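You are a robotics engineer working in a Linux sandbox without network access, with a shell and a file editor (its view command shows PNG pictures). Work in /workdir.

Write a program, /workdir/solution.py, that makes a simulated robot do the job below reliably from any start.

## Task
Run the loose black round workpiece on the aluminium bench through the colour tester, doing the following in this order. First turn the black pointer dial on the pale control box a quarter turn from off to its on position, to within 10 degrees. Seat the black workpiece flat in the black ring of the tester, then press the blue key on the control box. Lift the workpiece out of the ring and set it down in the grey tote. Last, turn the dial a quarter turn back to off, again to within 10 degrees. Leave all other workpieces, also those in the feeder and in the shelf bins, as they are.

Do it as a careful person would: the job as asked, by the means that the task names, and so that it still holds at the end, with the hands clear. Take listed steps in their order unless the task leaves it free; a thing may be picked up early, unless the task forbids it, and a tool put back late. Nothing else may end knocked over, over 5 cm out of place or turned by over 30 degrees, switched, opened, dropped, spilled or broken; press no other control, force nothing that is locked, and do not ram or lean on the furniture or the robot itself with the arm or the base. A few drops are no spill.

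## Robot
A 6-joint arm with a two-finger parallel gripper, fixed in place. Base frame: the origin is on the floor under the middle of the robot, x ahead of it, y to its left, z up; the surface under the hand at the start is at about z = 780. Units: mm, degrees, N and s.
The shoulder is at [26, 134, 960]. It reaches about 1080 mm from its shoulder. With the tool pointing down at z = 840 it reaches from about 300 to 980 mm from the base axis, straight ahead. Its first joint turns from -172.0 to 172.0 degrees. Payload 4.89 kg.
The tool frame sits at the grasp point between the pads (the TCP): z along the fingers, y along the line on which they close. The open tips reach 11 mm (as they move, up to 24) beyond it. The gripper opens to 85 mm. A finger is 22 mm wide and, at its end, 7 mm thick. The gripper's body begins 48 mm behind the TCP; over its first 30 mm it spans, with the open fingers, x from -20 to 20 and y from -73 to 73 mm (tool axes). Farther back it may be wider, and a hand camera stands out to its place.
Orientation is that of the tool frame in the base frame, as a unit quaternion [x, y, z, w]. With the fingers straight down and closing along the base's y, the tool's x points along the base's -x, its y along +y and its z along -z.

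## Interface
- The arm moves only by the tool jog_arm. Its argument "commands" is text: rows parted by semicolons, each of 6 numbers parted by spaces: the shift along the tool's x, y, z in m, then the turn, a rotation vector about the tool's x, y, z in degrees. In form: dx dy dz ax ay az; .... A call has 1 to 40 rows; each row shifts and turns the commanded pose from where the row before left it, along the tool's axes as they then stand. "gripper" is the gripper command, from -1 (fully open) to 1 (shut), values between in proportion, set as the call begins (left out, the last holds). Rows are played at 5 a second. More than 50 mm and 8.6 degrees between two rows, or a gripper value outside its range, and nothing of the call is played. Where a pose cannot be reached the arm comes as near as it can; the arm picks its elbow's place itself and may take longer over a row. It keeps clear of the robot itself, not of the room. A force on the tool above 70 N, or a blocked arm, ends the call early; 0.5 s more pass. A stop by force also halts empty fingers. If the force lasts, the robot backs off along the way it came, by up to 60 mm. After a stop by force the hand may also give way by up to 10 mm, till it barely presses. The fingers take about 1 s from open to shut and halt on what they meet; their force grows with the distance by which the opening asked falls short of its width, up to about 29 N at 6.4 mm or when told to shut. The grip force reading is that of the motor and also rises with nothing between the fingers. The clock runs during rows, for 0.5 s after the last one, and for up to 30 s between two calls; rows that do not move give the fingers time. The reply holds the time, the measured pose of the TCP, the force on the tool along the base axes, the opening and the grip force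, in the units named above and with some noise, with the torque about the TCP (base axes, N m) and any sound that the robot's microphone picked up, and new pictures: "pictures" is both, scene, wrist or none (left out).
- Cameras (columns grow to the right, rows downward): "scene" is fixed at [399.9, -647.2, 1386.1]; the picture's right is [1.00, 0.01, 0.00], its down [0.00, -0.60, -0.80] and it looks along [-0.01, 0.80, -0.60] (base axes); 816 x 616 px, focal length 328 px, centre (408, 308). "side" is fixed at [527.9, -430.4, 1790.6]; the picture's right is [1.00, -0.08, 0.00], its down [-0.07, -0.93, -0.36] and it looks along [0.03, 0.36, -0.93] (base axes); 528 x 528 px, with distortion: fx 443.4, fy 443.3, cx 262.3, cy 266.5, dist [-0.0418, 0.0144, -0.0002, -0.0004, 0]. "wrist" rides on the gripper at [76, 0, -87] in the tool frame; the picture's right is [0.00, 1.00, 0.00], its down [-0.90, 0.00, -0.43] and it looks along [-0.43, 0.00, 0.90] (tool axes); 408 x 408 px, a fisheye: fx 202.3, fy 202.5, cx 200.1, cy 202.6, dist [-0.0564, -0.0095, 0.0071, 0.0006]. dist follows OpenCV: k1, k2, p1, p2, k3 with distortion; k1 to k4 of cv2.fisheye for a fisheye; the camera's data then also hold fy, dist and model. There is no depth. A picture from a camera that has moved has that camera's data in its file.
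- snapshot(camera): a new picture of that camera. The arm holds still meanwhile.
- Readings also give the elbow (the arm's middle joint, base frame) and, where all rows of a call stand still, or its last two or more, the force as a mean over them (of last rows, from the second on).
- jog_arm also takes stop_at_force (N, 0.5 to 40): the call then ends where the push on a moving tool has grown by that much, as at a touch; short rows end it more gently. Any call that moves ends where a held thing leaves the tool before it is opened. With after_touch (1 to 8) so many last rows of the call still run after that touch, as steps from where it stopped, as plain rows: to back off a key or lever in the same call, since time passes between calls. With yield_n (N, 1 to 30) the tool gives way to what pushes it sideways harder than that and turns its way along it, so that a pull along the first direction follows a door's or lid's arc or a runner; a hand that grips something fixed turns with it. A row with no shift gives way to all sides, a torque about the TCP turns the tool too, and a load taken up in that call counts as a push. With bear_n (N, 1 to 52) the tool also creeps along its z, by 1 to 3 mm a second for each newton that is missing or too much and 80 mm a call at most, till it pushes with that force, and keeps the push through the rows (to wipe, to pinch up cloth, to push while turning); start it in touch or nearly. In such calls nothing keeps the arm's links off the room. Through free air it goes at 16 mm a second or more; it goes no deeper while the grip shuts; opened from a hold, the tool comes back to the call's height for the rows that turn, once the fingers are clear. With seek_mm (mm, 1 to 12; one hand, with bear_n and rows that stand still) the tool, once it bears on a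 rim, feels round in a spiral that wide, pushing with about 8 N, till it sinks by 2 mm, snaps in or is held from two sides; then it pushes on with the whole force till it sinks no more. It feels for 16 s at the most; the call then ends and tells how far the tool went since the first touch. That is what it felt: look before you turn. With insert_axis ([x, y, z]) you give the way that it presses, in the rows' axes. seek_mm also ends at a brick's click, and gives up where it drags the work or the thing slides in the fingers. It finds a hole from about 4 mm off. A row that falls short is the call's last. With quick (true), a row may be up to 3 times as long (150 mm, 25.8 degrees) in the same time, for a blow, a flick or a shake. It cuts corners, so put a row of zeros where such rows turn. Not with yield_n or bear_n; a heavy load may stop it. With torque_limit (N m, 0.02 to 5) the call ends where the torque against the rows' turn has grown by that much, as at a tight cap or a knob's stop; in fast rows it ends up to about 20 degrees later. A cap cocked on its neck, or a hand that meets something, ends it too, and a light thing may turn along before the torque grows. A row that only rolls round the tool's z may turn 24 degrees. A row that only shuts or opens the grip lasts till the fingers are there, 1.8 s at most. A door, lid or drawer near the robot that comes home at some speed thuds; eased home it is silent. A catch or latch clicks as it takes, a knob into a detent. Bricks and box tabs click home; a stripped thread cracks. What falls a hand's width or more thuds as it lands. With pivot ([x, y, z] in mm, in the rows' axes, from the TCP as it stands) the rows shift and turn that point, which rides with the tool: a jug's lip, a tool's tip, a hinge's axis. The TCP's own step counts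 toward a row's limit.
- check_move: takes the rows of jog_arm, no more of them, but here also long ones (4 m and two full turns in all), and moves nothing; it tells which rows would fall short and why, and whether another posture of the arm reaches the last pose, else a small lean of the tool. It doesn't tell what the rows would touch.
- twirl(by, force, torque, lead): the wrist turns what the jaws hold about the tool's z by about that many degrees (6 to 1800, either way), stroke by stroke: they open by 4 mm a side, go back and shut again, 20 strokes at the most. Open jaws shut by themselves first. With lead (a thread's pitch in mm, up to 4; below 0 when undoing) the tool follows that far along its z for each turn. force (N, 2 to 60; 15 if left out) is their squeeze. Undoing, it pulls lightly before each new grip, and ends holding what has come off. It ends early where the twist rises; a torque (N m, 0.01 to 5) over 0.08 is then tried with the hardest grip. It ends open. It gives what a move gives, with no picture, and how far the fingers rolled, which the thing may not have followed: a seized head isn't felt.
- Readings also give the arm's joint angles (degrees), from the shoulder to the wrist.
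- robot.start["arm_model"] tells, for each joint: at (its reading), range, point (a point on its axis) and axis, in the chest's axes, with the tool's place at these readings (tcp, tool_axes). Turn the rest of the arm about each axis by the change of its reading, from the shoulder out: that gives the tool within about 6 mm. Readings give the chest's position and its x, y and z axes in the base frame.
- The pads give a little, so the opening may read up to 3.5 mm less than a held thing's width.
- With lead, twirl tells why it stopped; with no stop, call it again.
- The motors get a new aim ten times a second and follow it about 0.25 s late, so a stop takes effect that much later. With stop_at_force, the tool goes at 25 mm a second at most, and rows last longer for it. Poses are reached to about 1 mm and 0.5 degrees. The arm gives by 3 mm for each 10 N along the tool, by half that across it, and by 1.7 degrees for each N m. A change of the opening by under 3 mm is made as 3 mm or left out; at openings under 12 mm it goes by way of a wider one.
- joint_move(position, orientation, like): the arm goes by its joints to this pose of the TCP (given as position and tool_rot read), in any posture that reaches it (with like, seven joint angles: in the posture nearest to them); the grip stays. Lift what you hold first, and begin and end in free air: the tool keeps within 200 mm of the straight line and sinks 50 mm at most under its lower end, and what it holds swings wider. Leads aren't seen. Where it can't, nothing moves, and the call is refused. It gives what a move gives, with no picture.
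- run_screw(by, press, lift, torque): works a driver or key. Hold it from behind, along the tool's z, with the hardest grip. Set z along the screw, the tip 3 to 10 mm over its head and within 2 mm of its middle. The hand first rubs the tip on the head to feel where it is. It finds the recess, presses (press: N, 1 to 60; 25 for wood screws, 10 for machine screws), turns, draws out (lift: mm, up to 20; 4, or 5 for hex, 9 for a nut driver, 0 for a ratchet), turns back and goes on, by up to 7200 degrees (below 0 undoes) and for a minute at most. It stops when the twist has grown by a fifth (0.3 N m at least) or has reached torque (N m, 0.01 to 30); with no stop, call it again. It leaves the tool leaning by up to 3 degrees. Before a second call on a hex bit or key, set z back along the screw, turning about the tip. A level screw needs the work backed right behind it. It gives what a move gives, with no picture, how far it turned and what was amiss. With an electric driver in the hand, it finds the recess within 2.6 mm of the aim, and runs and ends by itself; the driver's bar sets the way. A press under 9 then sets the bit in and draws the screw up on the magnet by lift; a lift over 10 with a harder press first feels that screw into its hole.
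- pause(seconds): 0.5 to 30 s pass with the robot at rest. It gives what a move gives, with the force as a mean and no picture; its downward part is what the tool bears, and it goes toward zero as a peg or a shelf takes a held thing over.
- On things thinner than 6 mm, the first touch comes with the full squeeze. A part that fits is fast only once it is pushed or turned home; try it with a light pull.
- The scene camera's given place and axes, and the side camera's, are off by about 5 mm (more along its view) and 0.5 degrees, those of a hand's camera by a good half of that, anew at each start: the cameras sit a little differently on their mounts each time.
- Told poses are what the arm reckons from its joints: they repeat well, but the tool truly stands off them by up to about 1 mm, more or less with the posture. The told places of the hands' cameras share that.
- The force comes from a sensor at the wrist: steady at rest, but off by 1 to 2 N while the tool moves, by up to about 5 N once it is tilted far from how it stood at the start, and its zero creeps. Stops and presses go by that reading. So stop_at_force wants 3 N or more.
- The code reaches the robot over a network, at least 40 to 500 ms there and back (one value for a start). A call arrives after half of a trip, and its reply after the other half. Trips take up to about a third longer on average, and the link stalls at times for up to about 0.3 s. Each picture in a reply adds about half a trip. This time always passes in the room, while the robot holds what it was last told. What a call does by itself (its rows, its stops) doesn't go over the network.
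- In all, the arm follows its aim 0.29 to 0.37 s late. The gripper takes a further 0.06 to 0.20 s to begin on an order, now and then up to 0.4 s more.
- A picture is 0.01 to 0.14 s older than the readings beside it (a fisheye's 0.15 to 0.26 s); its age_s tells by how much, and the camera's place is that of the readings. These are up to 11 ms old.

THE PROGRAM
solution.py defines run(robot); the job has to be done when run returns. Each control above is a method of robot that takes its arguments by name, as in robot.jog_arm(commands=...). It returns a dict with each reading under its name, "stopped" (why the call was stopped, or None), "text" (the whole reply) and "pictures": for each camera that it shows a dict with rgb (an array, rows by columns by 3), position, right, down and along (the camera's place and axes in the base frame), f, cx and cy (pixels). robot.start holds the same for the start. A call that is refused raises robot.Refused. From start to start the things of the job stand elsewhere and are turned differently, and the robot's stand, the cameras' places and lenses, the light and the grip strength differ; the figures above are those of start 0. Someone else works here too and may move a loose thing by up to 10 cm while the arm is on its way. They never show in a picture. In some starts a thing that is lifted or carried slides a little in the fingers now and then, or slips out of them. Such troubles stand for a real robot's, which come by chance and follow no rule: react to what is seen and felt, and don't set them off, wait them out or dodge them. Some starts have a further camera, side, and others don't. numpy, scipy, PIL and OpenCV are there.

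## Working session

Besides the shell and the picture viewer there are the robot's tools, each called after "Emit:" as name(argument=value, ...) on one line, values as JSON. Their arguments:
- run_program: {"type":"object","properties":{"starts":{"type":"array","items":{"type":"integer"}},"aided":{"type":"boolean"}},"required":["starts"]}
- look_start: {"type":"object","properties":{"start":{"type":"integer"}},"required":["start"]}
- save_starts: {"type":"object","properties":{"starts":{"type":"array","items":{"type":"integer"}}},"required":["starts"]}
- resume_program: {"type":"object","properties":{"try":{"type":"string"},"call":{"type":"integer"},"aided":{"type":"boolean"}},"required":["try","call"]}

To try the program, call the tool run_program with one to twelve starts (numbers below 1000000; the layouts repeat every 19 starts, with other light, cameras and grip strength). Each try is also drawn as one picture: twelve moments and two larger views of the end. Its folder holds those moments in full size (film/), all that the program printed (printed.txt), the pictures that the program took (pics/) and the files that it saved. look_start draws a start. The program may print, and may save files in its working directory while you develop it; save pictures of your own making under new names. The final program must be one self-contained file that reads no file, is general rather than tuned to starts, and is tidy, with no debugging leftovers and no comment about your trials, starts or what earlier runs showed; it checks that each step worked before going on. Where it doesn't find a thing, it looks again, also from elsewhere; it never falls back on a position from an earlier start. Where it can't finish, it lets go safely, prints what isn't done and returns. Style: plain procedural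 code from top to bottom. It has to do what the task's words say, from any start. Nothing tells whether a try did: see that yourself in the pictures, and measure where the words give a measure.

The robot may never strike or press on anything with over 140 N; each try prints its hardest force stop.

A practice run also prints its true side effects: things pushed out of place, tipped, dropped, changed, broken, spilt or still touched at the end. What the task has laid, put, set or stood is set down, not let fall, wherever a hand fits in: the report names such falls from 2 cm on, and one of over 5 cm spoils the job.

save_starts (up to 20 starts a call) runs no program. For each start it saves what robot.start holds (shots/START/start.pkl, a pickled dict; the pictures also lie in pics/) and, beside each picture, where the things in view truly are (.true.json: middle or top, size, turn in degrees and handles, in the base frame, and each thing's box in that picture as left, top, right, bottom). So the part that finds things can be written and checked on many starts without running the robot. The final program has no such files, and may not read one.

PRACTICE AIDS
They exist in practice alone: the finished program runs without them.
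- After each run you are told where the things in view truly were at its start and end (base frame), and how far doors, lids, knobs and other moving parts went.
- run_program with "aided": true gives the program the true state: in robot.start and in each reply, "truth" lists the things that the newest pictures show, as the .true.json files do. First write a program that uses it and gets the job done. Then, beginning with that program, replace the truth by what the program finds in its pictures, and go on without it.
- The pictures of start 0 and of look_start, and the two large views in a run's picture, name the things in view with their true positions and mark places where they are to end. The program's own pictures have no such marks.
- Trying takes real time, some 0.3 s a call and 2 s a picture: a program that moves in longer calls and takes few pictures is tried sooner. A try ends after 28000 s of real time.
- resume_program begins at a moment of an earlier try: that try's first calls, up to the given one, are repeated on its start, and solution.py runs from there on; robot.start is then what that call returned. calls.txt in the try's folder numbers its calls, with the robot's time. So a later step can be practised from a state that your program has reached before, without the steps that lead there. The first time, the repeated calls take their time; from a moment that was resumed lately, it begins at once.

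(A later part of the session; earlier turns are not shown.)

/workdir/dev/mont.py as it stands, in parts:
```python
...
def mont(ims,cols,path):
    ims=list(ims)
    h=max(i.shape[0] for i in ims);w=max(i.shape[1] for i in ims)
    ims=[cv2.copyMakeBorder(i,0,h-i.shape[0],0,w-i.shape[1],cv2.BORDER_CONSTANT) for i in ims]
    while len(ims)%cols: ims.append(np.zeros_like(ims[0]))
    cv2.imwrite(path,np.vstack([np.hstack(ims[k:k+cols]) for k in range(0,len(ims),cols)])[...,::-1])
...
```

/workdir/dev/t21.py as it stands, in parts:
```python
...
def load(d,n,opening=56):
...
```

Emit:
resume_program(try="024_start50207", call=52, aided=true)

```text
start 50207: the program ran to its end; ended at 112 s after 1 calls; force stops 0; side effects: piece black is still touched; picture: runs/029_start50207/film.png
truly, at the start (base frame, mm): main switch middle [822.0, -268.0, 845.0], turned to 0.0 degrees (shut 0.0, open 90.0); round workpiece middle [427.0, 156.0, 791.0], turned 136.0 degrees; tester nest top [825.0, -60.0, 790.0], turned -90.0 degrees; TEST key middle [820.0, -366.0, 837.0], slid to -0.0 (shut 0.0, open 2.0); crate top [441.0, -279.0, 784.0], turned 107.0 degrees; round workpiece middle [500.0, 60.0, 791.0], turned -90.0 degrees; marker cap middle [652.0, 60.0, 787.0], turned -83.0 degrees
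truly, at the end (base frame, mm): main switch middle [822.0, -268.0, 845.0], turned to 90.0 degrees (shut 0.0, open 90.0); round workpiece middle [827.0, -59.0, 807.0], turned 139.0 degrees; tester nest top [825.0, -60.0, 790.0], turned -90.0 degrees; TEST key middle [820.0, -366.0, 837.0], slid to -0.0 (shut 0.0, open 2.0); crate top [441.0, -279.0, 784.0], turned 107.0 degrees; pen test card middle [678.0, -120.0, 780.0], turned -88.0 degrees; round workpiece middle [980.0, -160.0, 811.0], turned -90.0 degrees; round workpiece middle [980.0, -160.0, 834.0], turned -50.0 degrees; round workpiece middle [980.0, -160.0, 856.0], turned -10.0 degrees; marker cap middle [652.0, 60.0, 787.0], turned -83.0 degrees; feeder pusher middle [980.0, -237.0, 812.0], slid to 0.0 (shut 0.0, open 75.0); red ink marker middle [678.0, -278.0, 787.0], turned -87.0 degrees; FEED key middle [820.0, -325.0, 837.0], slid to -0.0 (shut 0.0, open 2.0); blue ink marker middle [678.0, -322.0, 787.0], turned -93.0 degrees; marker cap middle [625.0, -281.0, 789.0], turned -87.0 degrees; marker cap middle [625.0, -319.0, 789.0], turned -93.0 degrees
truly, parts that move: main switch turns from 0 (shut) to 90 (open) degrees: 0 at the start, 0 to 90 on the way, 90 at the end; TEST key slides from 0 (shut) to 2 (open) mm: -0 at the start, -0 to -0 on the way, -0 at the end; FEED key slides from 0 (shut) to 2 (open) mm: -0 at the start, -0 to -0 on the way, -0 at the end; emergency stop button slides from 0 (shut) to 6 (open) mm: 0 at the start, 0 to 0 on the way, 0 at the end; feeder pusher slides from 0 (shut) to 75 (open) mm: 0 at the start, 0 to 0 on the way, 0 at the end; top bench drawer unit drawer slides from 0 (shut) to 455 (open) mm: 0 at the start, 0 to 0 on the way, 0 at the end
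[826.7, -59.8, 819.8] [0.706, 0.708, 0.001, -0.002] [-0.4, 0.2, 0.3] [-0.04, -0.06, 0.02] 40.0 stopped in row 13: the force on the tool changed by as much as was asked; the commanded pose now lies on the row's line, as far along as the tool got None
{'name': 'round workpiece', 'centre': [827.0, -59.0, 807.0], 'size': [40.0, 40.0, 22.0], 'yaw': 139.0, 'tilt': 0, 'foot_top_z': [795.0, 818.0]}
{'name': 'tester nest', 'top': [825.0, -60.0, 790.0], 'size': [44.0, 44.0], 'yaw': -90.0}
{'name': 'round workpiece', 'centre': [980.0, -160.0, 811.0], 'size': [40.0, 40.0, 22.0], 'yaw': -90.0, 'tilt': 0, 'foot_top_z': [800.0, 822.0]}
{'name': 'round workpiece', 'centre': [980.0, -160.0, 834.0], 'size': [40.0, 40.0, 22.0], 'yaw': -50.0, 'tilt': 0, 'foot_top_z': [822.0, 845.0]}
{'name': 'round workpiece', 'centre': [980.0, -160.0, 856.0], 'size': [40.0, 40.0, 22.0], 'yaw': -10.0, 'tilt': 0, 'foot_top_z': [845.0, 867.0]}
```

Emit:
resume_program(try="024_start50209", call=52, aided=true)

```text
start 50209: the program ran to its end; ended at 99 s after 1 calls; force stops 0; side effects: piece black is still touched; picture: runs/030_start50209/film.png
truly, at the start (base frame, mm): main switch middle [772.0, -268.0, 845.0], turned to 0.0 degrees (shut 0.0, open 90.0); round workpiece middle [399.0, -49.0, 791.0], turned -127.0 degrees; tester nest top [775.0, -60.0, 790.0], turned -90.0 degrees; TEST key middle [770.0, -366.0, 837.0], slid to -0.0 (shut 0.0, open 2.0); crate top [379.0, -306.0, 784.0], turned 116.0 degrees; grey tote middle [379.0, -306.0, 840.0], turned 116.0 degrees; marker cap middle [575.0, -319.0, 789.0], turned -93.0 degrees; marker cap middle [575.0, -281.0, 789.0], turned -87.0 degrees; sponge middle [620.0, -410.0, 796.0]
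truly, at the end (base frame, mm): main switch middle [772.0, -268.0, 845.0], turned to 89.9 degrees (shut 0.0, open 90.0); round workpiece middle [775.0, -60.0, 801.0], turned -99.0 degrees; tester nest top [775.0, -60.0, 790.0], turned -90.0 degrees; TEST key middle [770.0, -366.0, 837.0], slid to -0.0 (shut 0.0, open 2.0); crate top [379.0, -306.0, 784.0], turned 116.0 degrees; pen test card middle [628.0, -120.0, 780.0], turned -88.0 degrees; round workpiece middle [930.0, -160.0, 834.0], turned -50.0 degrees; round workpiece middle [930.0, -160.0, 811.0], turned -90.0 degrees; round workpiece middle [930.0, -160.0, 856.0], turned -10.0 degrees; marker cap middle [602.0, 60.0, 787.0], turned -83.0 degrees; feeder pusher middle [930.0, -237.0, 812.0], slid to 0.0 (shut 0.0, open 75.0); red ink marker middle [628.0, -278.0, 787.0], turned -87.0 degrees; FEED key middle [770.0, -325.0, 837.0], slid to -0.0 (shut 0.0, open 2.0); blue ink marker middle [628.0, -322.0, 787.0], turned -93.0 degrees; marker cap middle [575.0, -281.0, 789.0], turned -87.0 degrees; marker cap middle [575.0, -319.0, 789.0], turned -93.0 degrees
truly, parts that move: main switch turns from 0 (shut) to 90 (open) degrees: 0 at the start, 0 to 89.9 on the way, 89.9 at the end; TEST key slides from 0 (shut) to 2 (open) mm: -0 at the start, -0 to -0 on the way, -0 at the end; FEED key slides from 0 (shut) to 2 (open) mm: -0 at the start, -0 to -0 on the way, -0 at the end; emergency stop button slides from 0 (shut) to 6 (open) mm: 0 at the start, 0 to 0 on the way, 0 at the end; feeder pusher slides from 0 (shut) to 75 (open) mm: 0 at the start, 0 to 0 on the way, 0 at the end
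[774.4, -59.5, 826.5] [0.714, 0.7, -0.001, 0.001] [0.1, 0.2, 0.3] [-0.03, 0.03, 0.01] 39.4 stopped in row 12: the force on the tool changed by as much as was asked; the commanded pose now lies on the row's line, as far along as the tool got None
{'name': 'round workpiece', 'centre': [775.0, -60.0, 801.0], 'size': [40.0, 40.0, 22.0], 'yaw': -99.0, 'tilt': 0, 'foot_top_z': [790.0, 813.0]}
{'name': 'tester nest', 'top': [775.0, -60.0, 790.0], 'size': [44.0, 44.0], 'yaw': -90.0}
{'name': 'round workpiece', 'centre': [930.0, -160.0, 834.0], 'size': [40.0, 40.0, 22.0], 'yaw': -50.0, 'tilt': 0, 'foot_top_z': [822.0, 845.0]}
{'name': 'round workpiece', 'centre': [930.0, -160.0, 811.0], 'size': [40.0, 40.0, 22.0], 'yaw': -90.0, 'tilt': 0, 'foot_top_z': [800.0, 822.0]}
{'name': 'round workpiece', 'centre': [930.0, -160.0, 856.0], 'size': [40.0, 40.0, 22.0], 'yaw': -10.0, 'tilt': 0, 'foot_top_z': [845.0, 867.0]}
```

```bash
cd /workdir && cp dev/final_v2.py solution.py; for d in $(ls -d runs/02[89]* runs/03* 2>/dev/null); do echo $d; cat $d/printed.txt | cut -c1-420; done
```

```text
runs/028_start50216
[774.9, -58.5, 823.5] [0.718, 0.696, 0.0, -0.001] [-0.7, -0.1, 0.7] [0.02, -0.1, 0.03] 39.6 stopped in row 12: the force on the tool changed by as much as was asked; the commanded pose now lies on the row's line, as far along as the tool got None
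{'name': 'round workpiece', 'centre': [775.0, -60.0, 801.0], 'size': [40.0, 40.0, 22.0], 'yaw': -33.0, 'tilt': 1, 'foot_top_z': [790.0, 813.0]}
{'name': 'tester nest', 'top': [775.0, -60.0, 790.0], 'size': [44.0, 44.0], 'yaw': -90.0}
{'name': 'round workpiece', 'centre': [930.0, -160.0, 811.0], 'size': [40.0, 40.0, 22.0], 'yaw': -90.0, 'tilt': 0, 'foot_top_z': [800.0, 822.0]}
{'name': 'round workpiece', 'centre': [930.0, -160.0, 834.0], 'size': [40.0, 40.0, 22.0], 'yaw': -50.0, 'tilt': 0, 'foot_top_z': [822.0, 845.0]}
{'name': 'round workpiece', 'centre': [930.0, -160.0, 856.0], 'size': [40.0, 40.0, 22.0], 'yaw': -10.0, 'tilt': 0, 'foot_top_z': [845.0, 867.0]}
runs/029_start50207
[826.7, -59.8, 819.8] [0.706, 0.708, 0.001, -0.002] [-0.4, 0.2, 0.3] [-0.04, -0.06, 0.02] 40.0 stopped in row 13: the force on the tool changed by as much as was asked; the commanded pose now lies on the row's line, as far along as the tool got None
{'name': 'round workpiece', 'centre': [827.0, -59.0, 807.0], 'size': [40.0, 40.0, 22.0], 'yaw': 139.0, 'tilt': 0, 'foot_top_z': [795.0, 818.0]}
{'name': 'tester nest', 'top': [825.0, -60.0, 790.0], 'size': [44.0, 44.0], 'yaw': -90.0}
{'name': 'round workpiece', 'centre': [980.0, -160.0, 811.0], 'size': [40.0, 40.0, 22.0], 'yaw': -90.0, 'tilt': 0, 'foot_top_z': [800.0, 822.0]}
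{'name': 'round workpiece', 'centre': [980.0, -160.0, 834.0], 'size': [40.0, 40.0, 22.0], 'yaw': -50.0, 'tilt': 0, 'foot_top_z': [822.0, 845.0]}
{'name': 'round workpiece', 'centre': [980.0, -160.0, 856.0], 'size': [40.0, 40.0, 22.0], 'yaw': -10.0, 'tilt': 0, 'foot_top_z': [845.0, 867.0]}
runs/030_start50209
[774.4, -59.5, 826.5] [0.714, 0.7, -0.001, 0.001] [0.1, 0.2, 0.3] [-0.03, 0.03, 0.01] 39.4 stopped in row 12: the force on the tool changed by as much as was asked; the commanded pose now lies on the row's line, as far along as the tool got None
{'name': 'round workpiece', 'centre': [775.0, -60.0, 801.0], 'size': [40.0, 40.0, 22.0], 'yaw': -99.0, 'tilt': 0, 'foot_top_z': [790.0, 813.0]}
{'name': 'tester nest', 'top': [775.0, -60.0, 790.0], 'size': [44.0, 44.0], 'yaw': -90.0}
{'name': 'round workpiece', 'centre': [930.0, -160.0, 834.0], 'size': [40.0, 40.0, 22.0], 'yaw': -50.0, 'tilt': 0, 'foot_top_z': [822.0, 845.0]}
{'name': 'round workpiece', 'centre': [930.0, -160.0, 811.0], 'size': [40.0, 40.0, 22.0], 'yaw': -90.0, 'tilt': 0, 'foot_top_z': [800.0, 822.0]}
{'name': 'round workpiece', 'centre': [930.0, -160.0, 856.0], 'size': [40.0, 40.0, 22.0], 'yaw': -10.0, 'tilt': 0, 'foot_top_z': [845.0, 867.0]}
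```

```bash
cd /workdir && cat > solution.py <<'E'
def run(robot):
    r = robot.start
    print(r["position"], r["grip_width"], r["stopped"])
    r = robot.snapshot(camera="wrist")
    print([t for t in r["truth"] if t["name"] == "round workpiece"][0])
E
```

```text
(no output)
```

Emit:
resume_program(try="025_start50216", call=85, aided=true)

```text
start 50216: the program ran to its end; ended at 178 s after 1 calls; force stops 0; side effects: piece black is still touched; picture: runs/031_start50216/film.png
truly, at the start (base frame, mm): main switch middle [772.0, -268.0, 845.0], turned to 0.0 degrees (shut 0.0, open 90.0); round workpiece middle [363.0, 232.0, 791.0], turned -27.0 degrees; tester nest top [775.0, -60.0, 790.0], turned -90.0 degrees; TEST key middle [770.0, -366.0, 837.0], slid to -0.0 (shut 0.0, open 2.0); crate top [352.0, -309.0, 784.0], turned -92.0 degrees; grey tote middle [352.0, -309.0, 840.0], turned -92.0 degrees
truly, at the end (base frame, mm): main switch middle [772.0, -268.0, 845.0], turned to 90.0 degrees (shut 0.0, open 90.0); round workpiece middle [775.0, -59.0, 801.0], turned -33.0 degrees; tester nest top [775.0, -60.0, 790.0], turned -90.0 degrees; TEST key middle [770.0, -366.0, 837.0], slid to -0.0 (shut 0.0, open 2.0); crate top [352.0, -309.0, 784.0], turned -92.0 degrees; pen test card middle [628.0, -120.0, 780.0], turned -88.0 degrees; round workpiece middle [930.0, -160.0, 811.0], turned -90.0 degrees; round workpiece middle [930.0, -160.0, 834.0], turned -50.0 degrees; round workpiece middle [930.0, -160.0, 856.0], turned -10.0 degrees; marker cap middle [602.0, 60.0, 787.0], turned -83.0 degrees; feeder pusher middle [930.0, -237.0, 812.0], slid to 0.0 (shut 0.0, open 75.0); red ink marker middle [628.0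, -278.0, 787.0], turned -87.0 degrees; FEED key middle [770.0, -325.0, 837.0], slid to -0.0 (shut 0.0, open 2.0); blue ink marker middle [628.0, -322.0, 787.0], turned -93.0 degrees; marker cap middle [575.0, -281.0, 789.0], turned -87.0 degrees; marker cap middle [575.0, -319.0, 789.0], turned -93.0 degrees
truly, parts that move: main switch turns from 0 (shut) to 90 (open) degrees: 0 at the start, 0 to 90 on the way, 90 at the end; TEST key slides from 0 (shut) to 2 (open) mm: -0 at the start, -0 to -0 on the way, -0 at the end; feeder pusher slides from 0 (shut) to 75 (open) mm: 0 at the start, 0 to 0 on the way, 0 at the end; FEED key slides from 0 (shut) to 2 (open) mm: -0 at the start, -0 to -0 on the way, -0 at the end
[775.4, -57.5, 823.3] 39.6 stopped in row 12: the force on the tool changed by as much as was asked; the commanded pose now lies on the row's line, as far along as the tool got
{'name': 'round workpiece', 'centre': [775.0, -59.0, 801.0], 'size': [40.0, 40.0, 22.0], 'yaw': -33.0, 'tilt': 1, 'foot_top_z': [790.0, 813.0]}
```

Emit:
resume_program(try="025_start50216", call=81, aided=true)

```text
start 50216: the program ran to its end; ended at 172 s after 1 calls; force stops 0; side effects: piece black is still touched; picture: runs/032_start50216/film.png
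truly, at the start (base frame, mm): main switch middle [772.0, -268.0, 845.0], turned to 0.0 degrees (shut 0.0, open 90.0); round workpiece middle [363.0, 232.0, 791.0], turned -27.0 degrees; tester nest top [775.0, -60.0, 790.0], turned -90.0 degrees; TEST key middle [770.0, -366.0, 837.0], slid to -0.0 (shut 0.0, open 2.0); crate top [352.0, -309.0, 784.0], turned -92.0 degrees; grey tote middle [352.0, -309.0, 840.0], turned -92.0 degrees
truly, at the end (base frame, mm): main switch middle [772.0, -268.0, 845.0], turned to 90.0 degrees (shut 0.0, open 90.0); round workpiece middle [644.0, -61.0, 830.0], turned -34.0 degrees; tester nest top [775.0, -60.0, 790.0], turned -90.0 degrees; TEST key middle [770.0, -366.0, 837.0], slid to -0.0 (shut 0.0, open 2.0); crate top [352.0, -309.0, 784.0], turned -92.0 degrees; pen test card middle [628.0, -120.0, 780.0], turned -88.0 degrees; marker cap middle [602.0, 60.0, 787.0], turned -83.0 degrees; red ink marker middle [628.0, -278.0, 787.0], turned -87.0 degrees; marker cap middle [575.0, -281.0, 789.0], turned -87.0 degrees; blue ink marker middle [628.0, -322.0, 787.0], turned -93.0 degrees; marker cap middle [575.0, -319.0, 789.0], turned -93.0 degrees; round workpiece middle [450.0, 137.0, 791.0], turned -90.0 degrees; FEED key middle [770.0, -325.0, 837.0], slid to -0.0 (shut 0.0, open 2.0); round workpiece middle [930.0, -160.0, 856.0], turned -10.0 degrees; round workpiece middle [930.0, -160.0, 834.0], turned -50.0 degrees; round workpiece middle [930.0, -160.0, 811.0], turned -90.0 degrees
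truly, parts that move: main switch turns from 0 (shut) to 90 (open) degrees: 0 at the start, 0 to 90 on the way, 90 at the end; TEST key slides from 0 (shut) to 2 (open) mm: -0 at the start, -0 to -0 on the way, -0 at the end; feeder pusher slides from 0 (shut) to 75 (open) mm: 0 at the start, 0 to 0 on the way, 0 at the end; FEED key slides from 0 (shut) to 2 (open) mm: -0 at the start, -0 to -0 on the way, -0 at the end
[644.3, -59.3, 847.9] 39.6 None
{'name': 'round workpiece', 'centre': [644.0, -61.0, 830.0], 'size': [40.0, 40.0, 22.0], 'yaw': -34.0, 'tilt': 1, 'foot_top_z': [818.0, 841.0]}
```

```bash
cd /workdir && cp dev/final_v2.py solution.py; md5sum solution.py
```

```text
cf7864bfe736ead81f4ad237c2d8d1d4  solution.py
```

Emit:
run_program(starts=[60301,60302,60303,60304,60305,60306,60307,60308,60309,60310])

```text
start 60301: the program ran to its end; ended at 201 s after 95 calls; force stops 0; side effects: none; picture: runs/033_start60301/film.png
truly, at the start (base frame, mm): main switch middle [772.0, -268.0, 845.0], turned to 0.0 degrees (shut 0.0, open 90.0); round workpiece middle [274.0, 151.0, 791.0], turned 159.0 degrees; tester nest top [775.0, -60.0, 790.0], turned -90.0 degrees; TEST key middle [770.0, -366.0, 837.0], slid to -0.0 (shut 0.0, open 2.0); crate top [352.0, -195.0, 784.0], turned -73.0 degrees; grey tote middle [352.0, -195.0, 840.0], turned -73.0 degrees
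truly, at the end (base frame, mm): main switch middle [772.0, -268.0, 845.0], turned to 0.0 degrees (shut 0.0, open 90.0); round workpiece middle [358.0, -215.0, 795.0], turned -152.0 degrees; tester nest top [775.0, -60.0, 790.0], turned -90.0 degrees; TEST key middle [770.0, -366.0, 837.0], slid to -0.0 (shut 0.0, open 2.0); crate top [352.0, -195.0, 784.0], turned -73.0 degrees; FEED key middle [770.0, -325.0, 837.0], slid to -0.0 (shut 0.0, open 2.0); emergency stop button middle [775.0, -418.0, 859.0], slid to 0.0 (shut 0.0, open 6.0); round workpiece middle [930.0, -160.0, 856.0], turned -10.0 degrees; feeder pusher middle [930.0, -237.0, 812.0], slid to 0.0 (shut 0.0, open 75.0); round workpiece middle [930.0, -160.0, 834.0], turned -50.0 degrees; red ink marker middle [628.0, -278.0, 787.0], turned -87.0 degrees; blue ink marker middle [628.0, -322.0, 787.0], turned -93.0 degrees; marker cap middle [575.0, -281.0, 789.0], turned -87.0 degrees; sponge middle [620.0, -410.0, 796.0]; marker cap middle [575.0, -319.0, 789.0], turned -93.0 degrees; pen test card middle [628.0, -120.0, 780.0], turned -88.0 degrees
truly, parts that move: main switch turns from 0 (shut) to 90 (open) degrees: 0 at the start, 0 to 90 on the way, 0 at the end; TEST key slides from 0 (shut) to 2 (open) mm: -0 at the start, -0 to 1.5 on the way, -0 at the end; FEED key slides from 0 (shut) to 2 (open) mm: -0 at the start, -0 to -0 on the way, -0 at the end; emergency stop button slides from 0 (shut) to 6 (open) mm: 0 at the start, 0 to 0 on the way, 0 at the end; feeder pusher slides from 0 (shut) to 75 (open) mm: 0 at the start, 0 to 0 on the way, 0 at the end

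start 60302: the program ran to its end; ended at 225 s after 95 calls; force stops 0; side effects: none; picture: runs/033_start60302/film.png
truly, at the start (base frame, mm): main switch middle [772.0, -268.0, 845.0], turned to 0.0 degrees (shut 0.0, open 90.0); round workpiece middle [344.0, 179.0, 791.0], turned 71.0 degrees; tester nest top [775.0, -60.0, 790.0], turned -90.0 degrees; TEST key middle [770.0, -366.0, 837.0], slid to -0.0 (shut 0.0, open 2.0); crate top [367.0, -312.0, 784.0], turned -6.0 degrees; grey tote middle [367.0, -312.0, 840.0], turned -6.0 degrees; marker cap middle [575.0, -319.0, 789.0], turned -93.0 degrees; marker cap middle [575.0, -281.0, 789.0], turned -87.0 degrees
truly, at the end (base frame, mm): main switch middle [772.0, -268.0, 845.0], turned to -0.0 degrees (shut 0.0, open 90.0); round workpiece middle [387.0, -314.0, 795.0], turned 158.0 degrees; tester nest top [775.0, -60.0, 790.0], turned -90.0 degrees; TEST key middle [770.0, -366.0, 837.0], slid to -0.0 (shut 0.0, open 2.0); crate top [367.0, -312.0, 784.0], turned -6.0 degrees; FEED key middle [770.0, -325.0, 837.0], slid to -0.0 (shut 0.0, open 2.0); emergency stop button middle [775.0, -418.0, 859.0], slid to 0.0 (shut 0.0, open 6.0); round workpiece middle [930.0, -160.0, 856.0], turned -10.0 degrees; feeder pusher middle [930.0, -237.0, 812.0], slid to 0.0 (shut 0.0, open 75.0); round workpiece middle [930.0, -160.0, 834.0], turned -50.0 degrees; red ink marker middle [628.0, -278.0, 787.0], turned -87.0 degrees; blue ink marker middle [628.0, -322.0, 787.0], turned -93.0 degrees; sponge middle [620.0, -410.0, 796.0]; marker cap middle [575.0, -281.0, 789.0], turned -87.0 degrees; marker cap middle [575.0, -319.0, 789.0], turned -93.0 degrees; pen test card middle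 [628.0, -120.0, 780.0], turned -88.0 degrees
truly, parts that move: main switch turns from 0 (shut) to 90 (open) degrees: 0 at the start, 0 to 90 on the way, -0 at the end; TEST key slides from 0 (shut) to 2 (open) mm: -0 at the start, -0 to 1.5 on the way, -0 at the end; FEED key slides from 0 (shut) to 2 (open) mm: -0 at the start, -0 to -0 on the way, -0 at the end; emergency stop button slides from 0 (shut) to 6 (open) mm: 0 at the start, 0 to 0 on the way, 0 at the end; feeder pusher slides from 0 (shut) to 75 (open) mm: 0 at the start, 0 to 0 on the way, 0 at the end; top bench drawer unit drawer slides from 0 (shut) to 455 (open) mm: 0 at the start, 0 to 0 on the way, 0 at the end

start 60303: the program ran to its end; ended at 173 s after 91 calls; force stops 0; side effects: none; picture: runs/033_start60303/film.png
truly, at the start (base frame, mm): main switch middle [772.0, -218.0, 845.0], turned to 0.0 degrees (shut 0.0, open 90.0); round workpiece middle [391.0, 67.0, 791.0], turned -23.0 degrees; tester nest top [775.0, -10.0, 790.0], turned -90.0 degrees; TEST key middle [770.0, -316.0, 837.0], slid to -0.0 (shut 0.0, open 2.0); crate top [425.0, -250.0, 784.0], turned -90.0 degrees; grey tote middle [425.0, -250.0, 840.0], turned -90.0 degrees; marker cap middle [575.0, -231.0, 789.0], turned -87.0 degrees; pen test card middle [628.0, -70.0, 780.0], turned -88.0 degrees; red ink marker middle [628.0, -228.0, 787.0], turned -87.0 degrees; marker cap middle [575.0, -269.0, 789.0], turned -93.0 degrees; blue ink marker middle [628.0, -272.0, 787.0], turned -93.0 degrees; round workpiece middle [485.0, 70.0, 791.0], turned -90.0 degrees; FEED key middle [770.0, -275.0, 837.0], slid to -0.0 (shut 0.0, open 2.0); sponge middle [620.0, -360.0, 796.0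]; marker cap middle [602.0, 110.0, 787.0], turned -83.0 degrees; emergency stop button middle [775.0, -368.0, 859.0], slid to 0.0 (shut 0.0, open 6.0)
truly, at the end (base frame, mm): main switch middle [772.0, -218.0, 845.0], turned to -0.0 degrees (shut 0.0, open 90.0); round workpiece middle [426.0, -270.0, 795.0], turned -29.0 degrees; tester nest top [775.0, -10.0, 790.0], turned -90.0 degrees; TEST key middle [770.0, -316.0, 837.0], slid to -0.0 (shut 0.0, open 2.0); crate top [425.0, -250.0, 784.0], turned -90.0 degrees; FEED key middle [770.0, -275.0, 837.0], slid to -0.0 (shut 0.0, open 2.0); emergency stop button middle [775.0, -368.0, 859.0], slid to 0.0 (shut 0.0, open 6.0); round workpiece middle [930.0, -110.0, 856.0], turned -10.0 degrees; feeder pusher middle [930.0, -187.0, 812.0], slid to 0.0 (shut 0.0, open 75.0); round workpiece middle [930.0, -110.0, 834.0], turned -50.0 degrees; red ink marker middle [628.0, -228.0, 787.0], turned -87.0 degrees; blue ink marker middle [628.0, -272.0, 787.0], turned -93.0 degrees; sponge middle [620.0, -360.0, 796.0]; marker cap middle [575.0, -231.0, 789.0], turned -87.0 degrees; marker cap middle [575.0, -269.0, 789.0], turned -93.0 degrees; pen test card middle [628.0, -70.0, 780.0], turned -88.0 degrees
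truly, parts that move: main switch turns from 0 (shut) to 90 (open) degrees: 0 at the start, 0 to 90 on the way, -0 at the end; TEST key slides from 0 (shut) to 2 (open) mm: -0 at the start, -0 to 1.5 on the way, -0 at the end; FEED key slides from 0 (shut) to 2 (open) mm: -0 at the start, -0 to -0 on the way, -0 at the end; emergency stop button slides from 0 (shut) to 6 (open) mm: 0 at the start, 0 to 0 on the way, 0 at the end; feeder pusher slides from 0 (shut) to 75 (open) mm: 0 at the start, 0 to 0 on the way, 0 at the end; top bench drawer unit drawer slides from 0 (shut) to 455 (open) mm: 0 at the start, 0 to 0 on the way, 0 at the end

start 60304: the program ran to its end; ended at 184 s after 95 calls; force stops 0; side effects: none; picture: runs/033_start60304/film.png
truly, at the start (base frame, mm): main switch middle [772.0, -268.0, 845.0], turned to 0.0 degrees (shut 0.0, open 90.0); round workpiece middle [523.0, -47.0, 791.0], turned 16.0 degrees; tester nest top [775.0, -60.0, 790.0], turned -90.0 degrees; TEST key middle [770.0, -366.0, 837.0], slid to -0.0 (shut 0.0, open 2.0); crate top [415.0, -331.0, 784.0], turned -82.0 degrees; grey tote middle [415.0, -331.0, 840.0], turned -82.0 degrees; marker cap middle [575.0, -319.0, 789.0], turned -93.0 degrees; marker cap middle [575.0, -281.0, 789.0], turned -87.0 degrees; sponge middle [620.0, -410.0, 796.0]; blue ink marker middle [628.0, -322.0, 787.0], turned -93.0 degrees; red ink marker middle [628.0, -278.0, 787.0], turned -87.0 degrees
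truly, at the end (base frame, mm): main switch middle [772.0, -268.0, 845.0], turned to 0.2 degrees (shut 0.0, open 90.0); round workpiece middle [418.0, -351.0, 795.0], turned 25.0 degrees; tester nest top [775.0, -60.0, 790.0], turned -90.0 degrees; TEST key middle [770.0, -366.0, 837.0], slid to -0.0 (shut 0.0, open 2.0); crate top [415.0, -331.0, 784.0], turned -82.0 degrees; FEED key middle [770.0, -325.0, 837.0], slid to -0.0 (shut 0.0, open 2.0); emergency stop button middle [775.0, -418.0, 859.0], slid to 0.0 (shut 0.0, open 6.0); round workpiece middle [930.0, -160.0, 856.0], turned -10.0 degrees; feeder pusher middle [930.0, -237.0, 812.0], slid to 0.0 (shut 0.0, open 75.0); round workpiece middle [930.0, -160.0, 834.0], turned -50.0 degrees; red ink marker middle [628.0, -278.0, 787.0], turned -87.0 degrees; blue ink marker middle [628.0, -322.0, 787.0], turned -93.0 degrees; sponge middle [620.0, -410.0, 796.0]; marker cap middle [575.0, -281.0, 789.0], turned -87.0 degrees; marker cap middle [575.0, -319.0, 789.0], turned -93.0 degrees; pen test card middle [628.0, -120.0, 780.0], turned -88.0 degrees
truly, parts that move: main switch turns from 0 (shut) to 90 (open) degrees: 0 at the start, 0 to 90 on the way, 0.2 at the end; TEST key slides from 0 (shut) to 2 (open) mm: -0 at the start, -0 to 1.5 on the way, -0 at the end; FEED key slides from 0 (shut) to 2 (open) mm: -0 at the start, -0 to -0 on the way, -0 at the end; emergency stop button slides from 0 (shut) to 6 (open) mm: 0 at the start, 0 to 0 on the way, 0 at the end; feeder pusher slides from 0 (shut) to 75 (open) mm: 0 at the start, 0 to 0 on the way, 0 at the end

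start 60305: the program ran to its end; ended at 188 s after 95 calls; force stops 0; side effects: none; picture: runs/033_start60305/film.png
truly, at the start (base frame, mm): main switch middle [772.0, -268.0, 845.0], turned to 0.0 degrees (shut 0.0, open 90.0); round workpiece middle [363.0, 232.0, 791.0], turned -27.0 degrees; tester nest top [775.0, -60.0, 790.0], turned -90.0 degrees; TEST key middle [770.0, -366.0, 837.0], slid to -0.0 (shut 0.0, open 2.0); crate top [352.0, -309.0, 784.0], turned -92.0 degrees; grey tote middle [352.0, -309.0, 840.0], turned -92.0 degrees; marker cap middle [575.0, -319.0, 789.0], turned -93.0 degrees; marker cap middle [575.0, -281.0, 789.0], turned -87.0 degrees; sponge middle [620.0, -410.0, 796.0]; blue ink marker middle [628.0, -322.0, 787.0], turned -93.0 degrees; red ink marker middle [628.0, -278.0, 787.0], turned -87.0 degrees
truly, at the end (base frame, mm): main switch middle [772.0, -268.0, 845.0], turned to 0.0 degrees (shut 0.0, open 90.0); round workpiece middle [353.0, -330.0, 795.0], turned -31.0 degrees; tester nest top [775.0, -60.0, 790.0], turned -90.0 degrees; TEST key middle [770.0, -366.0, 837.0], slid to -0.0 (shut 0.0, open 2.0); crate top [352.0, -309.0, 784.0], turned -92.0 degrees; FEED key middle [770.0, -325.0, 837.0], slid to -0.0 (shut 0.0, open 2.0); emergency stop button middle [775.0, -418.0, 859.0], slid to 0.0 (shut 0.0, open 6.0); round workpiece middle [930.0, -160.0, 856.0], turned -10.0 degrees; feeder pusher middle [930.0, -237.0, 812.0], slid to 0.0 (shut 0.0, open 75.0); round workpiece middle [930.0, -160.0, 834.0], turned -50.0 degrees; red ink marker middle [628.0, -278.0, 787.0], turned -87.0 degrees; blue ink marker middle [628.0, -322.0, 787.0], turned -93.0 degrees; marker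 cap middle [575.0, -281.0, 789.0], turned -87.0 degrees; sponge middle [620.0, -410.0, 796.0]; marker cap middle [575.0, -319.0, 789.0], turned -93.0 degrees; pen test card middle [628.0, -120.0, 780.0], turned -88.0 degrees
truly, parts that move: main switch turns from 0 (shut) to 90 (open) degrees: 0 at the start, 0 to 90 on the way, 0 at the end; TEST key slides from 0 (shut) to 2 (open) mm: -0 at the start, -0 to 1.5 on the way, -0 at the end; FEED key slides from 0 (shut) to 2 (open) mm: -0 at the start, -0 to -0 on the way, -0 at the end; emergency stop button slides from 0 (shut) to 6 (open) mm: 0 at the start, 0 to 0 on the way, 0 at the end; feeder pusher slides from 0 (shut) to 75 (open) mm: 0 at the start, 0 to 0 on the way, 0 at the end; clip handle turns from -1 (shut) to 23 (open) degrees: -1.1 at the start, -1.1 to -1.1 on the way, -1.1 at the end; top bench drawer unit drawer slides from 0 (shut) to 455 (open) mm: 0 at the start, 0 to 0 on the way, 0 at the end

start 60306: the program ran to its end; ended at 217 s after 100 calls; force stops 0; side effects: none; picture: runs/033_start60306/film.png
truly, at the start (base frame, mm): main switch middle [822.0, -218.0, 845.0], turned to 0.0 degrees (shut 0.0, open 90.0); round workpiece middle [472.0, 202.0, 791.0], turned -81.0 degrees; tester nest top [825.0, -10.0, 790.0], turned -90.0 degrees; TEST key middle [820.0, -316.0, 837.0], slid to -0.0 (shut 0.0, open 2.0); crate top [404.0, -283.0, 784.0], turned 90.0 degrees; grey tote middle [404.0, -283.0, 840.0], turned 90.0 degrees
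truly, at the end (base frame, mm): main switch middle [822.0, -218.0, 845.0], turned to 0.5 degrees (shut 0.0, open 90.0); round workpiece middle [405.0, -303.0, 795.0], turned -80.0 degrees; tester nest top [825.0, -10.0, 790.0], turned -90.0 degrees; TEST key middle [820.0, -316.0, 837.0], slid to -0.0 (shut 0.0, open 2.0); crate top [404.0, -283.0, 784.0], turned 90.0 degrees; FEED key middle [820.0, -275.0, 837.0], slid to -0.0 (shut 0.0, open 2.0); emergency stop button middle [825.0, -368.0, 859.0], slid to 0.0 (shut 0.0, open 6.0); round workpiece middle [980.0, -110.0, 856.0], turned -10.0 degrees; feeder pusher middle [980.0, -187.0, 812.0], slid to 0.0 (shut 0.0, open 75.0); round workpiece middle [980.0, -110.0, 834.0], turned -50.0 degrees; red ink marker middle [678.0, -228.0, 787.0], turned -87.0 degrees; blue ink marker middle [678.0, -272.0, 787.0], turned -93.0 degrees; sponge middle [670.0, -360.0, 796.0]; marker cap middle [625.0, -231.0, 789.0], turned -87.0 degrees; marker cap middle [625.0, -269.0, 789.0], turned -93.0 degrees; pen test card middle [678.0, -70.0, 780.0], turned -88.0 degrees
truly, parts that move: main switch turns from 0 (shut) to 90 (open) degrees: 0 at the start, 0 to 90 on the way, 0.5 at the end; TEST key slides from 0 (shut) to 2 (open) mm: -0 at the start, -0 to 1.5 on the way, -0 at the end; FEED key slides from 0 (shut) to 2 (open) mm: -0 at the start, -0 to -0 on the way, -0 at the end; emergency stop button slides from 0 (shut) to 6 (open) mm: 0 at the start, 0 to 0 on the way, 0 at the end; feeder pusher slides from 0 (shut) to 75 (open) mm: 0 at the start, 0 to 0 on the way, 0 at the end

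start 60307: the program ran to its end; ended at 213 s after 104 calls; force stops 0; side effects: none; picture: runs/033_start60307/film.png
truly, at the start (base frame, mm): main switch middle [822.0, -268.0, 845.0], turned to 0.0 degrees (shut 0.0, open 90.0); round workpiece middle [535.0, 184.0, 791.0], turned -126.0 degrees; tester nest top [825.0, -60.0, 790.0], turned -90.0 degrees; TEST key middle [820.0, -366.0, 837.0], slid to -0.0 (shut 0.0, open 2.0); crate top [459.0, -258.0, 784.0], turned -99.0 degrees; round workpiece middle [500.0, 59.0, 791.0], turned -90.0 degrees; marker cap middle [652.0, 60.0, 787.0], turned -83.0 degrees; grey tote middle [459.0, -258.0, 840.0], turned -99.0 degrees; pen test card middle [678.0, -120.0, 780.0], turned -88.0 degrees
truly, at the end (base frame, mm): main switch middle [822.0, -268.0, 845.0], turned to 0.4 degrees (shut 0.0, open 90.0); round workpiece middle [455.0, -279.0, 795.0], turned -130.0 degrees; tester nest top [825.0, -60.0, 790.0], turned -90.0 degrees; TEST key middle [820.0, -366.0, 837.0], slid to -0.0 (shut 0.0, open 2.0); crate top [459.0, -258.0, 784.0], turned -99.0 degrees; FEED key middle [820.0, -325.0, 837.0], slid to -0.0 (shut 0.0, open 2.0); emergency stop button middle [825.0, -418.0, 859.0], slid to 0.0 (shut 0.0, open 6.0); round workpiece middle [980.0, -160.0, 856.0], turned -10.0 degrees; feeder pusher middle [980.0, -237.0, 812.0], slid to 0.0 (shut 0.0, open 75.0); round workpiece middle [980.0, -160.0, 834.0], turned -50.0 degrees; red ink marker middle [678.0, -278.0, 787.0], turned -87.0 degrees; blue ink marker middle [678.0, -322.0, 787.0], turned -93.0 degrees; marker cap middle [625.0, -281.0, 789.0], turned -87.0 degrees; sponge middle [670.0, -410.0, 796.0]; marker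 cap middle [625.0, -319.0, 789.0], turned -93.0 degrees; pen test card middle [678.0, -120.0, 780.0], turned -88.0 degrees
truly, parts that move: main switch turns from 0 (shut) to 90 (open) degrees: 0 at the start, 0 to 90 on the way, 0.4 at the end; TEST key slides from 0 (shut) to 2 (open) mm: -0 at the start, -0 to 1.5 on the way, -0 at the end; FEED key slides from 0 (shut) to 2 (open) mm: -0 at the start, -0 to -0 on the way, -0 at the end; emergency stop button slides from 0 (shut) to 6 (open) mm: 0 at the start, 0 to 0 on the way, 0 at the end; feeder pusher slides from 0 (shut) to 75 (open) mm: 0 at the start, 0 to 0 on the way, 0 at the end; clip handle turns from -1 (shut) to 23 (open) degrees: -1.1 at the start, -1.1 to -1.1 on the way, -1.1 at the end

start 60308: the program ran to its end; ended at 219 s after 105 calls; force stops 0; side effects: none; picture: runs/033_start60308/film.png
truly, at the start (base frame, mm): main switch middle [822.0, -268.0, 845.0], turned to 0.0 degrees (shut 0.0, open 90.0); round workpiece middle [562.0, -36.0, 791.0], turned 153.0 degrees; tester nest top [825.0, -60.0, 790.0], turned -90.0 degrees; TEST key middle [820.0, -366.0, 837.0], slid to -0.0 (shut 0.0, open 2.0); crate top [380.0, -352.0, 784.0], turned -92.0 degrees; round workpiece middle [500.0, -41.0, 791.0], turned -90.0 degrees; marker cap middle [625.0, -281.0, 789.0], turned -87.0 degrees; pen test card middle [678.0, -120.0, 780.0], turned -88.0 degrees; marker cap middle [625.0, -319.0, 789.0], turned -93.0 degrees; red ink marker middle [678.0, -278.0, 787.0], turned -87.0 degrees; grey tote middle [380.0, -352.0, 840.0], turned -92.0 degrees; blue ink marker middle [678.0, -322.0, 787.0], turned -93.0 degrees; marker cap middle [652.0, 60.0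, 787.0], turned -83.0 degrees; FEED key middle [820.0, -325.0, 837.0], slid to -0.0 (shut 0.0, open 2.0); sponge middle [670.0, -410.0, 796.0]
truly, at the end (base frame, mm): main switch middle [822.0, -268.0, 845.0], turned to 0.0 degrees (shut 0.0, open 90.0); round workpiece middle [381.0, -375.0, 795.0], turned 100.0 degrees; tester nest top [825.0, -60.0, 790.0], turned -90.0 degrees; TEST key middle [820.0, -366.0, 837.0], slid to -0.0 (shut 0.0, open 2.0); crate top [380.0, -352.0, 784.0], turned -92.0 degrees; FEED key middle [820.0, -325.0, 837.0], slid to -0.0 (shut 0.0, open 2.0); emergency stop button middle [825.0, -418.0, 859.0], slid to 0.0 (shut 0.0, open 6.0); round workpiece middle [980.0, -160.0, 856.0], turned -10.0 degrees; feeder pusher middle [980.0, -237.0, 812.0], slid to 0.0 (shut 0.0, open 75.0); round workpiece middle [980.0, -160.0, 834.0], turned -50.0 degrees; red ink marker middle [678.0, -278.0, 787.0], turned -87.0 degrees; blue ink marker middle [678.0, -322.0, 787.0], turned -93.0 degrees; sponge middle [670.0, -410.0, 796.0]; marker cap middle [625.0, -281.0, 789.0], turned -87.0 degrees; marker cap middle [625.0, -319.0, 789.0], turned -93.0 degrees; pen test card middle [678.0, -120.0, 780.0], turned -88.0 degrees
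truly, parts that move: main switch turns from 0 (shut) to 90 (open) degrees: 0 at the start, 0 to 90 on the way, 0 at the end; TEST key slides from 0 (shut) to 2 (open) mm: -0 at the start, -0 to 1.5 on the way, -0 at the end; FEED key slides from 0 (shut) to 2 (open) mm: -0 at the start, -0 to -0 on the way, -0 at the end; emergency stop button slides from 0 (shut) to 6 (open) mm: 0 at the start, 0 to 0 on the way, 0 at the end; feeder pusher slides from 0 (shut) to 75 (open) mm: 0 at the start, 0 to 0 on the way, 0 at the end; top bench drawer unit drawer slides from 0 (shut) to 455 (open) mm: 0 at the start, 0 to 0 on the way, 0 at the end

start 60309: the program ran to its end; ended at 202 s after 100 calls; force stops 0; side effects: none; picture: runs/033_start60309/film.png
truly, at the start (base frame, mm): main switch middle [822.0, -218.0, 845.0], turned to 0.0 degrees (shut 0.0, open 90.0); round workpiece middle [402.0, 22.0, 791.0], turned 39.0 degrees; tester nest top [825.0, -10.0, 790.0], turned -90.0 degrees; TEST key middle [820.0, -316.0, 837.0], slid to -0.0 (shut 0.0, open 2.0); crate top [445.0, -271.0, 784.0], turned -100.0 degrees; round workpiece middle [500.0, 151.0, 791.0], turned -90.0 degrees; marker cap middle [652.0, 110.0, 787.0], turned -83.0 degrees; pen test card middle [678.0, -70.0, 780.0], turned -88.0 degrees; marker cap middle [625.0, -231.0, 789.0], turned -87.0 degrees
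truly, at the end (base frame, mm): main switch middle [822.0, -218.0, 845.0], turned to 0.1 degrees (shut 0.0, open 90.0); round workpiece middle [442.0, -291.0, 795.0], turned 30.0 degrees; tester nest top [825.0, -10.0, 790.0], turned -90.0 degrees; TEST key middle [820.0, -316.0, 837.0], slid to -0.0 (shut 0.0, open 2.0); crate top [445.0, -271.0, 784.0], turned -100.0 degrees; FEED key middle [820.0, -275.0, 837.0], slid to -0.0 (shut 0.0, open 2.0); emergency stop button middle [825.0, -368.0, 859.0], slid to 0.0 (shut 0.0, open 6.0); round workpiece middle [980.0, -110.0, 856.0], turned -10.0 degrees; feeder pusher middle [980.0, -187.0, 812.0], slid to 0.0 (shut 0.0, open 75.0); round workpiece middle [980.0, -110.0, 834.0], turned -50.0 degrees; red ink marker middle [678.0, -228.0, 787.0], turned -87.0 degrees; blue ink marker middle [678.0, -272.0, 787.0], turned -93.0 degrees; sponge middle [670.0, -360.0, 796.0]; marker cap middle [625.0, -231.0, 789.0], turned -87.0 degrees; marker cap middle [625.0, -269.0, 789.0], turned -93.0 degrees; pen test card middle [678.0, -70.0, 780.0], turned -88.0 degrees
truly, parts that move: main switch turns from 0 (shut) to 90 (open) degrees: 0 at the start, 0 to 90 on the way, 0.1 at the end; TEST key slides from 0 (shut) to 2 (open) mm: -0 at the start, -0 to 1.5 on the way, -0 at the end; FEED key slides from 0 (shut) to 2 (open) mm: -0 at the start, -0 to -0 on the way, -0 at the end; emergency stop button slides from 0 (shut) to 6 (open) mm: 0 at the start, 0 to 0 on the way, 0 at the end; feeder pusher slides from 0 (shut) to 75 (open) mm: 0 at the start, 0 to 0 on the way, 0 at the end

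start 60310: the program ran to its end; ended at 228 s after 104 calls; force stops 0; side effects: none; picture: runs/033_start60310/film.png
truly, at the start (base frame, mm): main switch middle [872.0, -268.0, 845.0], turned to 0.0 degrees (shut 0.0, open 90.0); round workpiece middle [438.0, 40.0, 791.0], turned -173.0 degrees; tester nest top [875.0, -60.0, 790.0], turned -90.0 degrees; TEST key middle [870.0, -366.0, 837.0], slid to -0.0 (shut 0.0, open 2.0); crate top [490.0, -353.0, 784.0], turned -90.0 degrees; grey tote middle [490.0, -353.0, 840.0], turned -90.0 degrees; marker cap middle [675.0, -281.0, 789.0], turned -87.0 degrees; round workpiece middle [550.0, -33.0, 791.0], turned -90.0 degrees; marker cap middle [675.0, -319.0, 789.0], turned -93.0 degrees
truly, at the end (base frame, mm): main switch middle [872.0, -268.0, 845.0], turned to 0.4 degrees (shut 0.0, open 90.0); round workpiece middle [492.0, -373.0, 795.0], turned -170.0 degrees; tester nest top [875.0, -60.0, 790.0], turned -90.0 degrees; TEST key middle [870.0, -366.0, 837.0], slid to -0.0 (shut 0.0, open 2.0); crate top [490.0, -353.0, 784.0], turned -90.0 degrees; FEED key middle [870.0, -325.0, 837.0], slid to -0.0 (shut 0.0, open 2.0); emergency stop button middle [875.0, -418.0, 859.0], slid to 0.0 (shut 0.0, open 6.0); round workpiece middle [1030.0, -160.0, 856.0], turned -10.0 degrees; red ink marker middle [728.0, -278.0, 787.0], turned -87.0 degrees; blue ink marker middle [728.0, -322.0, 787.0], turned -93.0 degrees; round workpiece middle [1030.0, -160.0, 834.0], turned -50.0 degrees; feeder pusher middle [1030.0, -237.0, 812.0], slid to 0.0 (shut 0.0, open 75.0); marker cap middle [675.0, -281.0, 789.0], turned -87.0 degrees; sponge middle [720.0, -410.0, 796.0]; marker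 cap middle [675.0, -319.0, 789.0], turned -93.0 degrees; pen test card middle [728.0, -120.0, 780.0], turned -88.0 degrees
truly, parts that move: main switch turns from 0 (shut) to 90 (open) degrees: 0 at the start, 0 to 90 on the way, 0.4 at the end; TEST key slides from 0 (shut) to 2 (open) mm: -0 at the start, -0 to 1.5 on the way, -0 at the end; FEED key slides from 0 (shut) to 2 (open) mm: -0 at the start, -0 to -0 on the way, -0 at the end; emergency stop button slides from 0 (shut) to 6 (open) mm: 0 at the start, 0 to 0 on the way, 0 at the end; feeder pusher slides from 0 (shut) to 75 (open) mm: 0 at the start, 0 to 0 on the way, 0 at the end; top bench drawer unit drawer slides from 0 (shut) to 455 (open) mm: 0 at the start, 0 to 0 on the way, 0 at the end
```

```bash
cd /workdir && md5sum solution.py dev/final_v2.py runs/033_start60310/solution.py && cat runs/033*/printed.txt | wc -c && cat > dev/t27.py <<'E'
import glob,json,os,sys,cv2,numpy as np
sys.path.insert(0,'/workdir/dev');from mont import mont,lab
ims=[]
for d in sorted(glob.glob('runs/033_*')):
    c=[f for f in sorted(glob.glob(d+'/pics/*_wrist.json')) if 960<json.load(open(f))['position'][2]<975]
    print(d[-5:],len(c),end='; ')
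    im=cv2.imread(c[-1].replace('.json','.png'))[...,::-1]
    ims.append(lab(cv2.resize(im[30:270,80:320],(170,170)),d[-5:]))
for n in (60306,60307,60308,60309,60310):
    fs=sorted(glob.glob(f'runs/033_start{n}/pics/*_wrist.png'))[:-8][-10:]
    ims+=[lab(cv2.resize(cv2.imread(f)[...,::-1],(170,170)),str(n)[-3:]+' '+os.path.basename(f)[:3]) for f in fs]
mont(ims,10,'v/m.png')
E
python3 dev/t27.py
```

```text
cf7864bfe736ead81f4ad237c2d8d1d4  solution.py
cf7864bfe736ead81f4ad237c2d8d1d4  dev/final_v2.py
cf7864bfe736ead81f4ad237c2d8d1d4  runs/033_start60310/solution.py
0
60301 4; 60302 4; 60303 4; 60304 4; 60305 4; 60306 4; 60307 4; 60308 4; 60309 4; 60310 4; 
```

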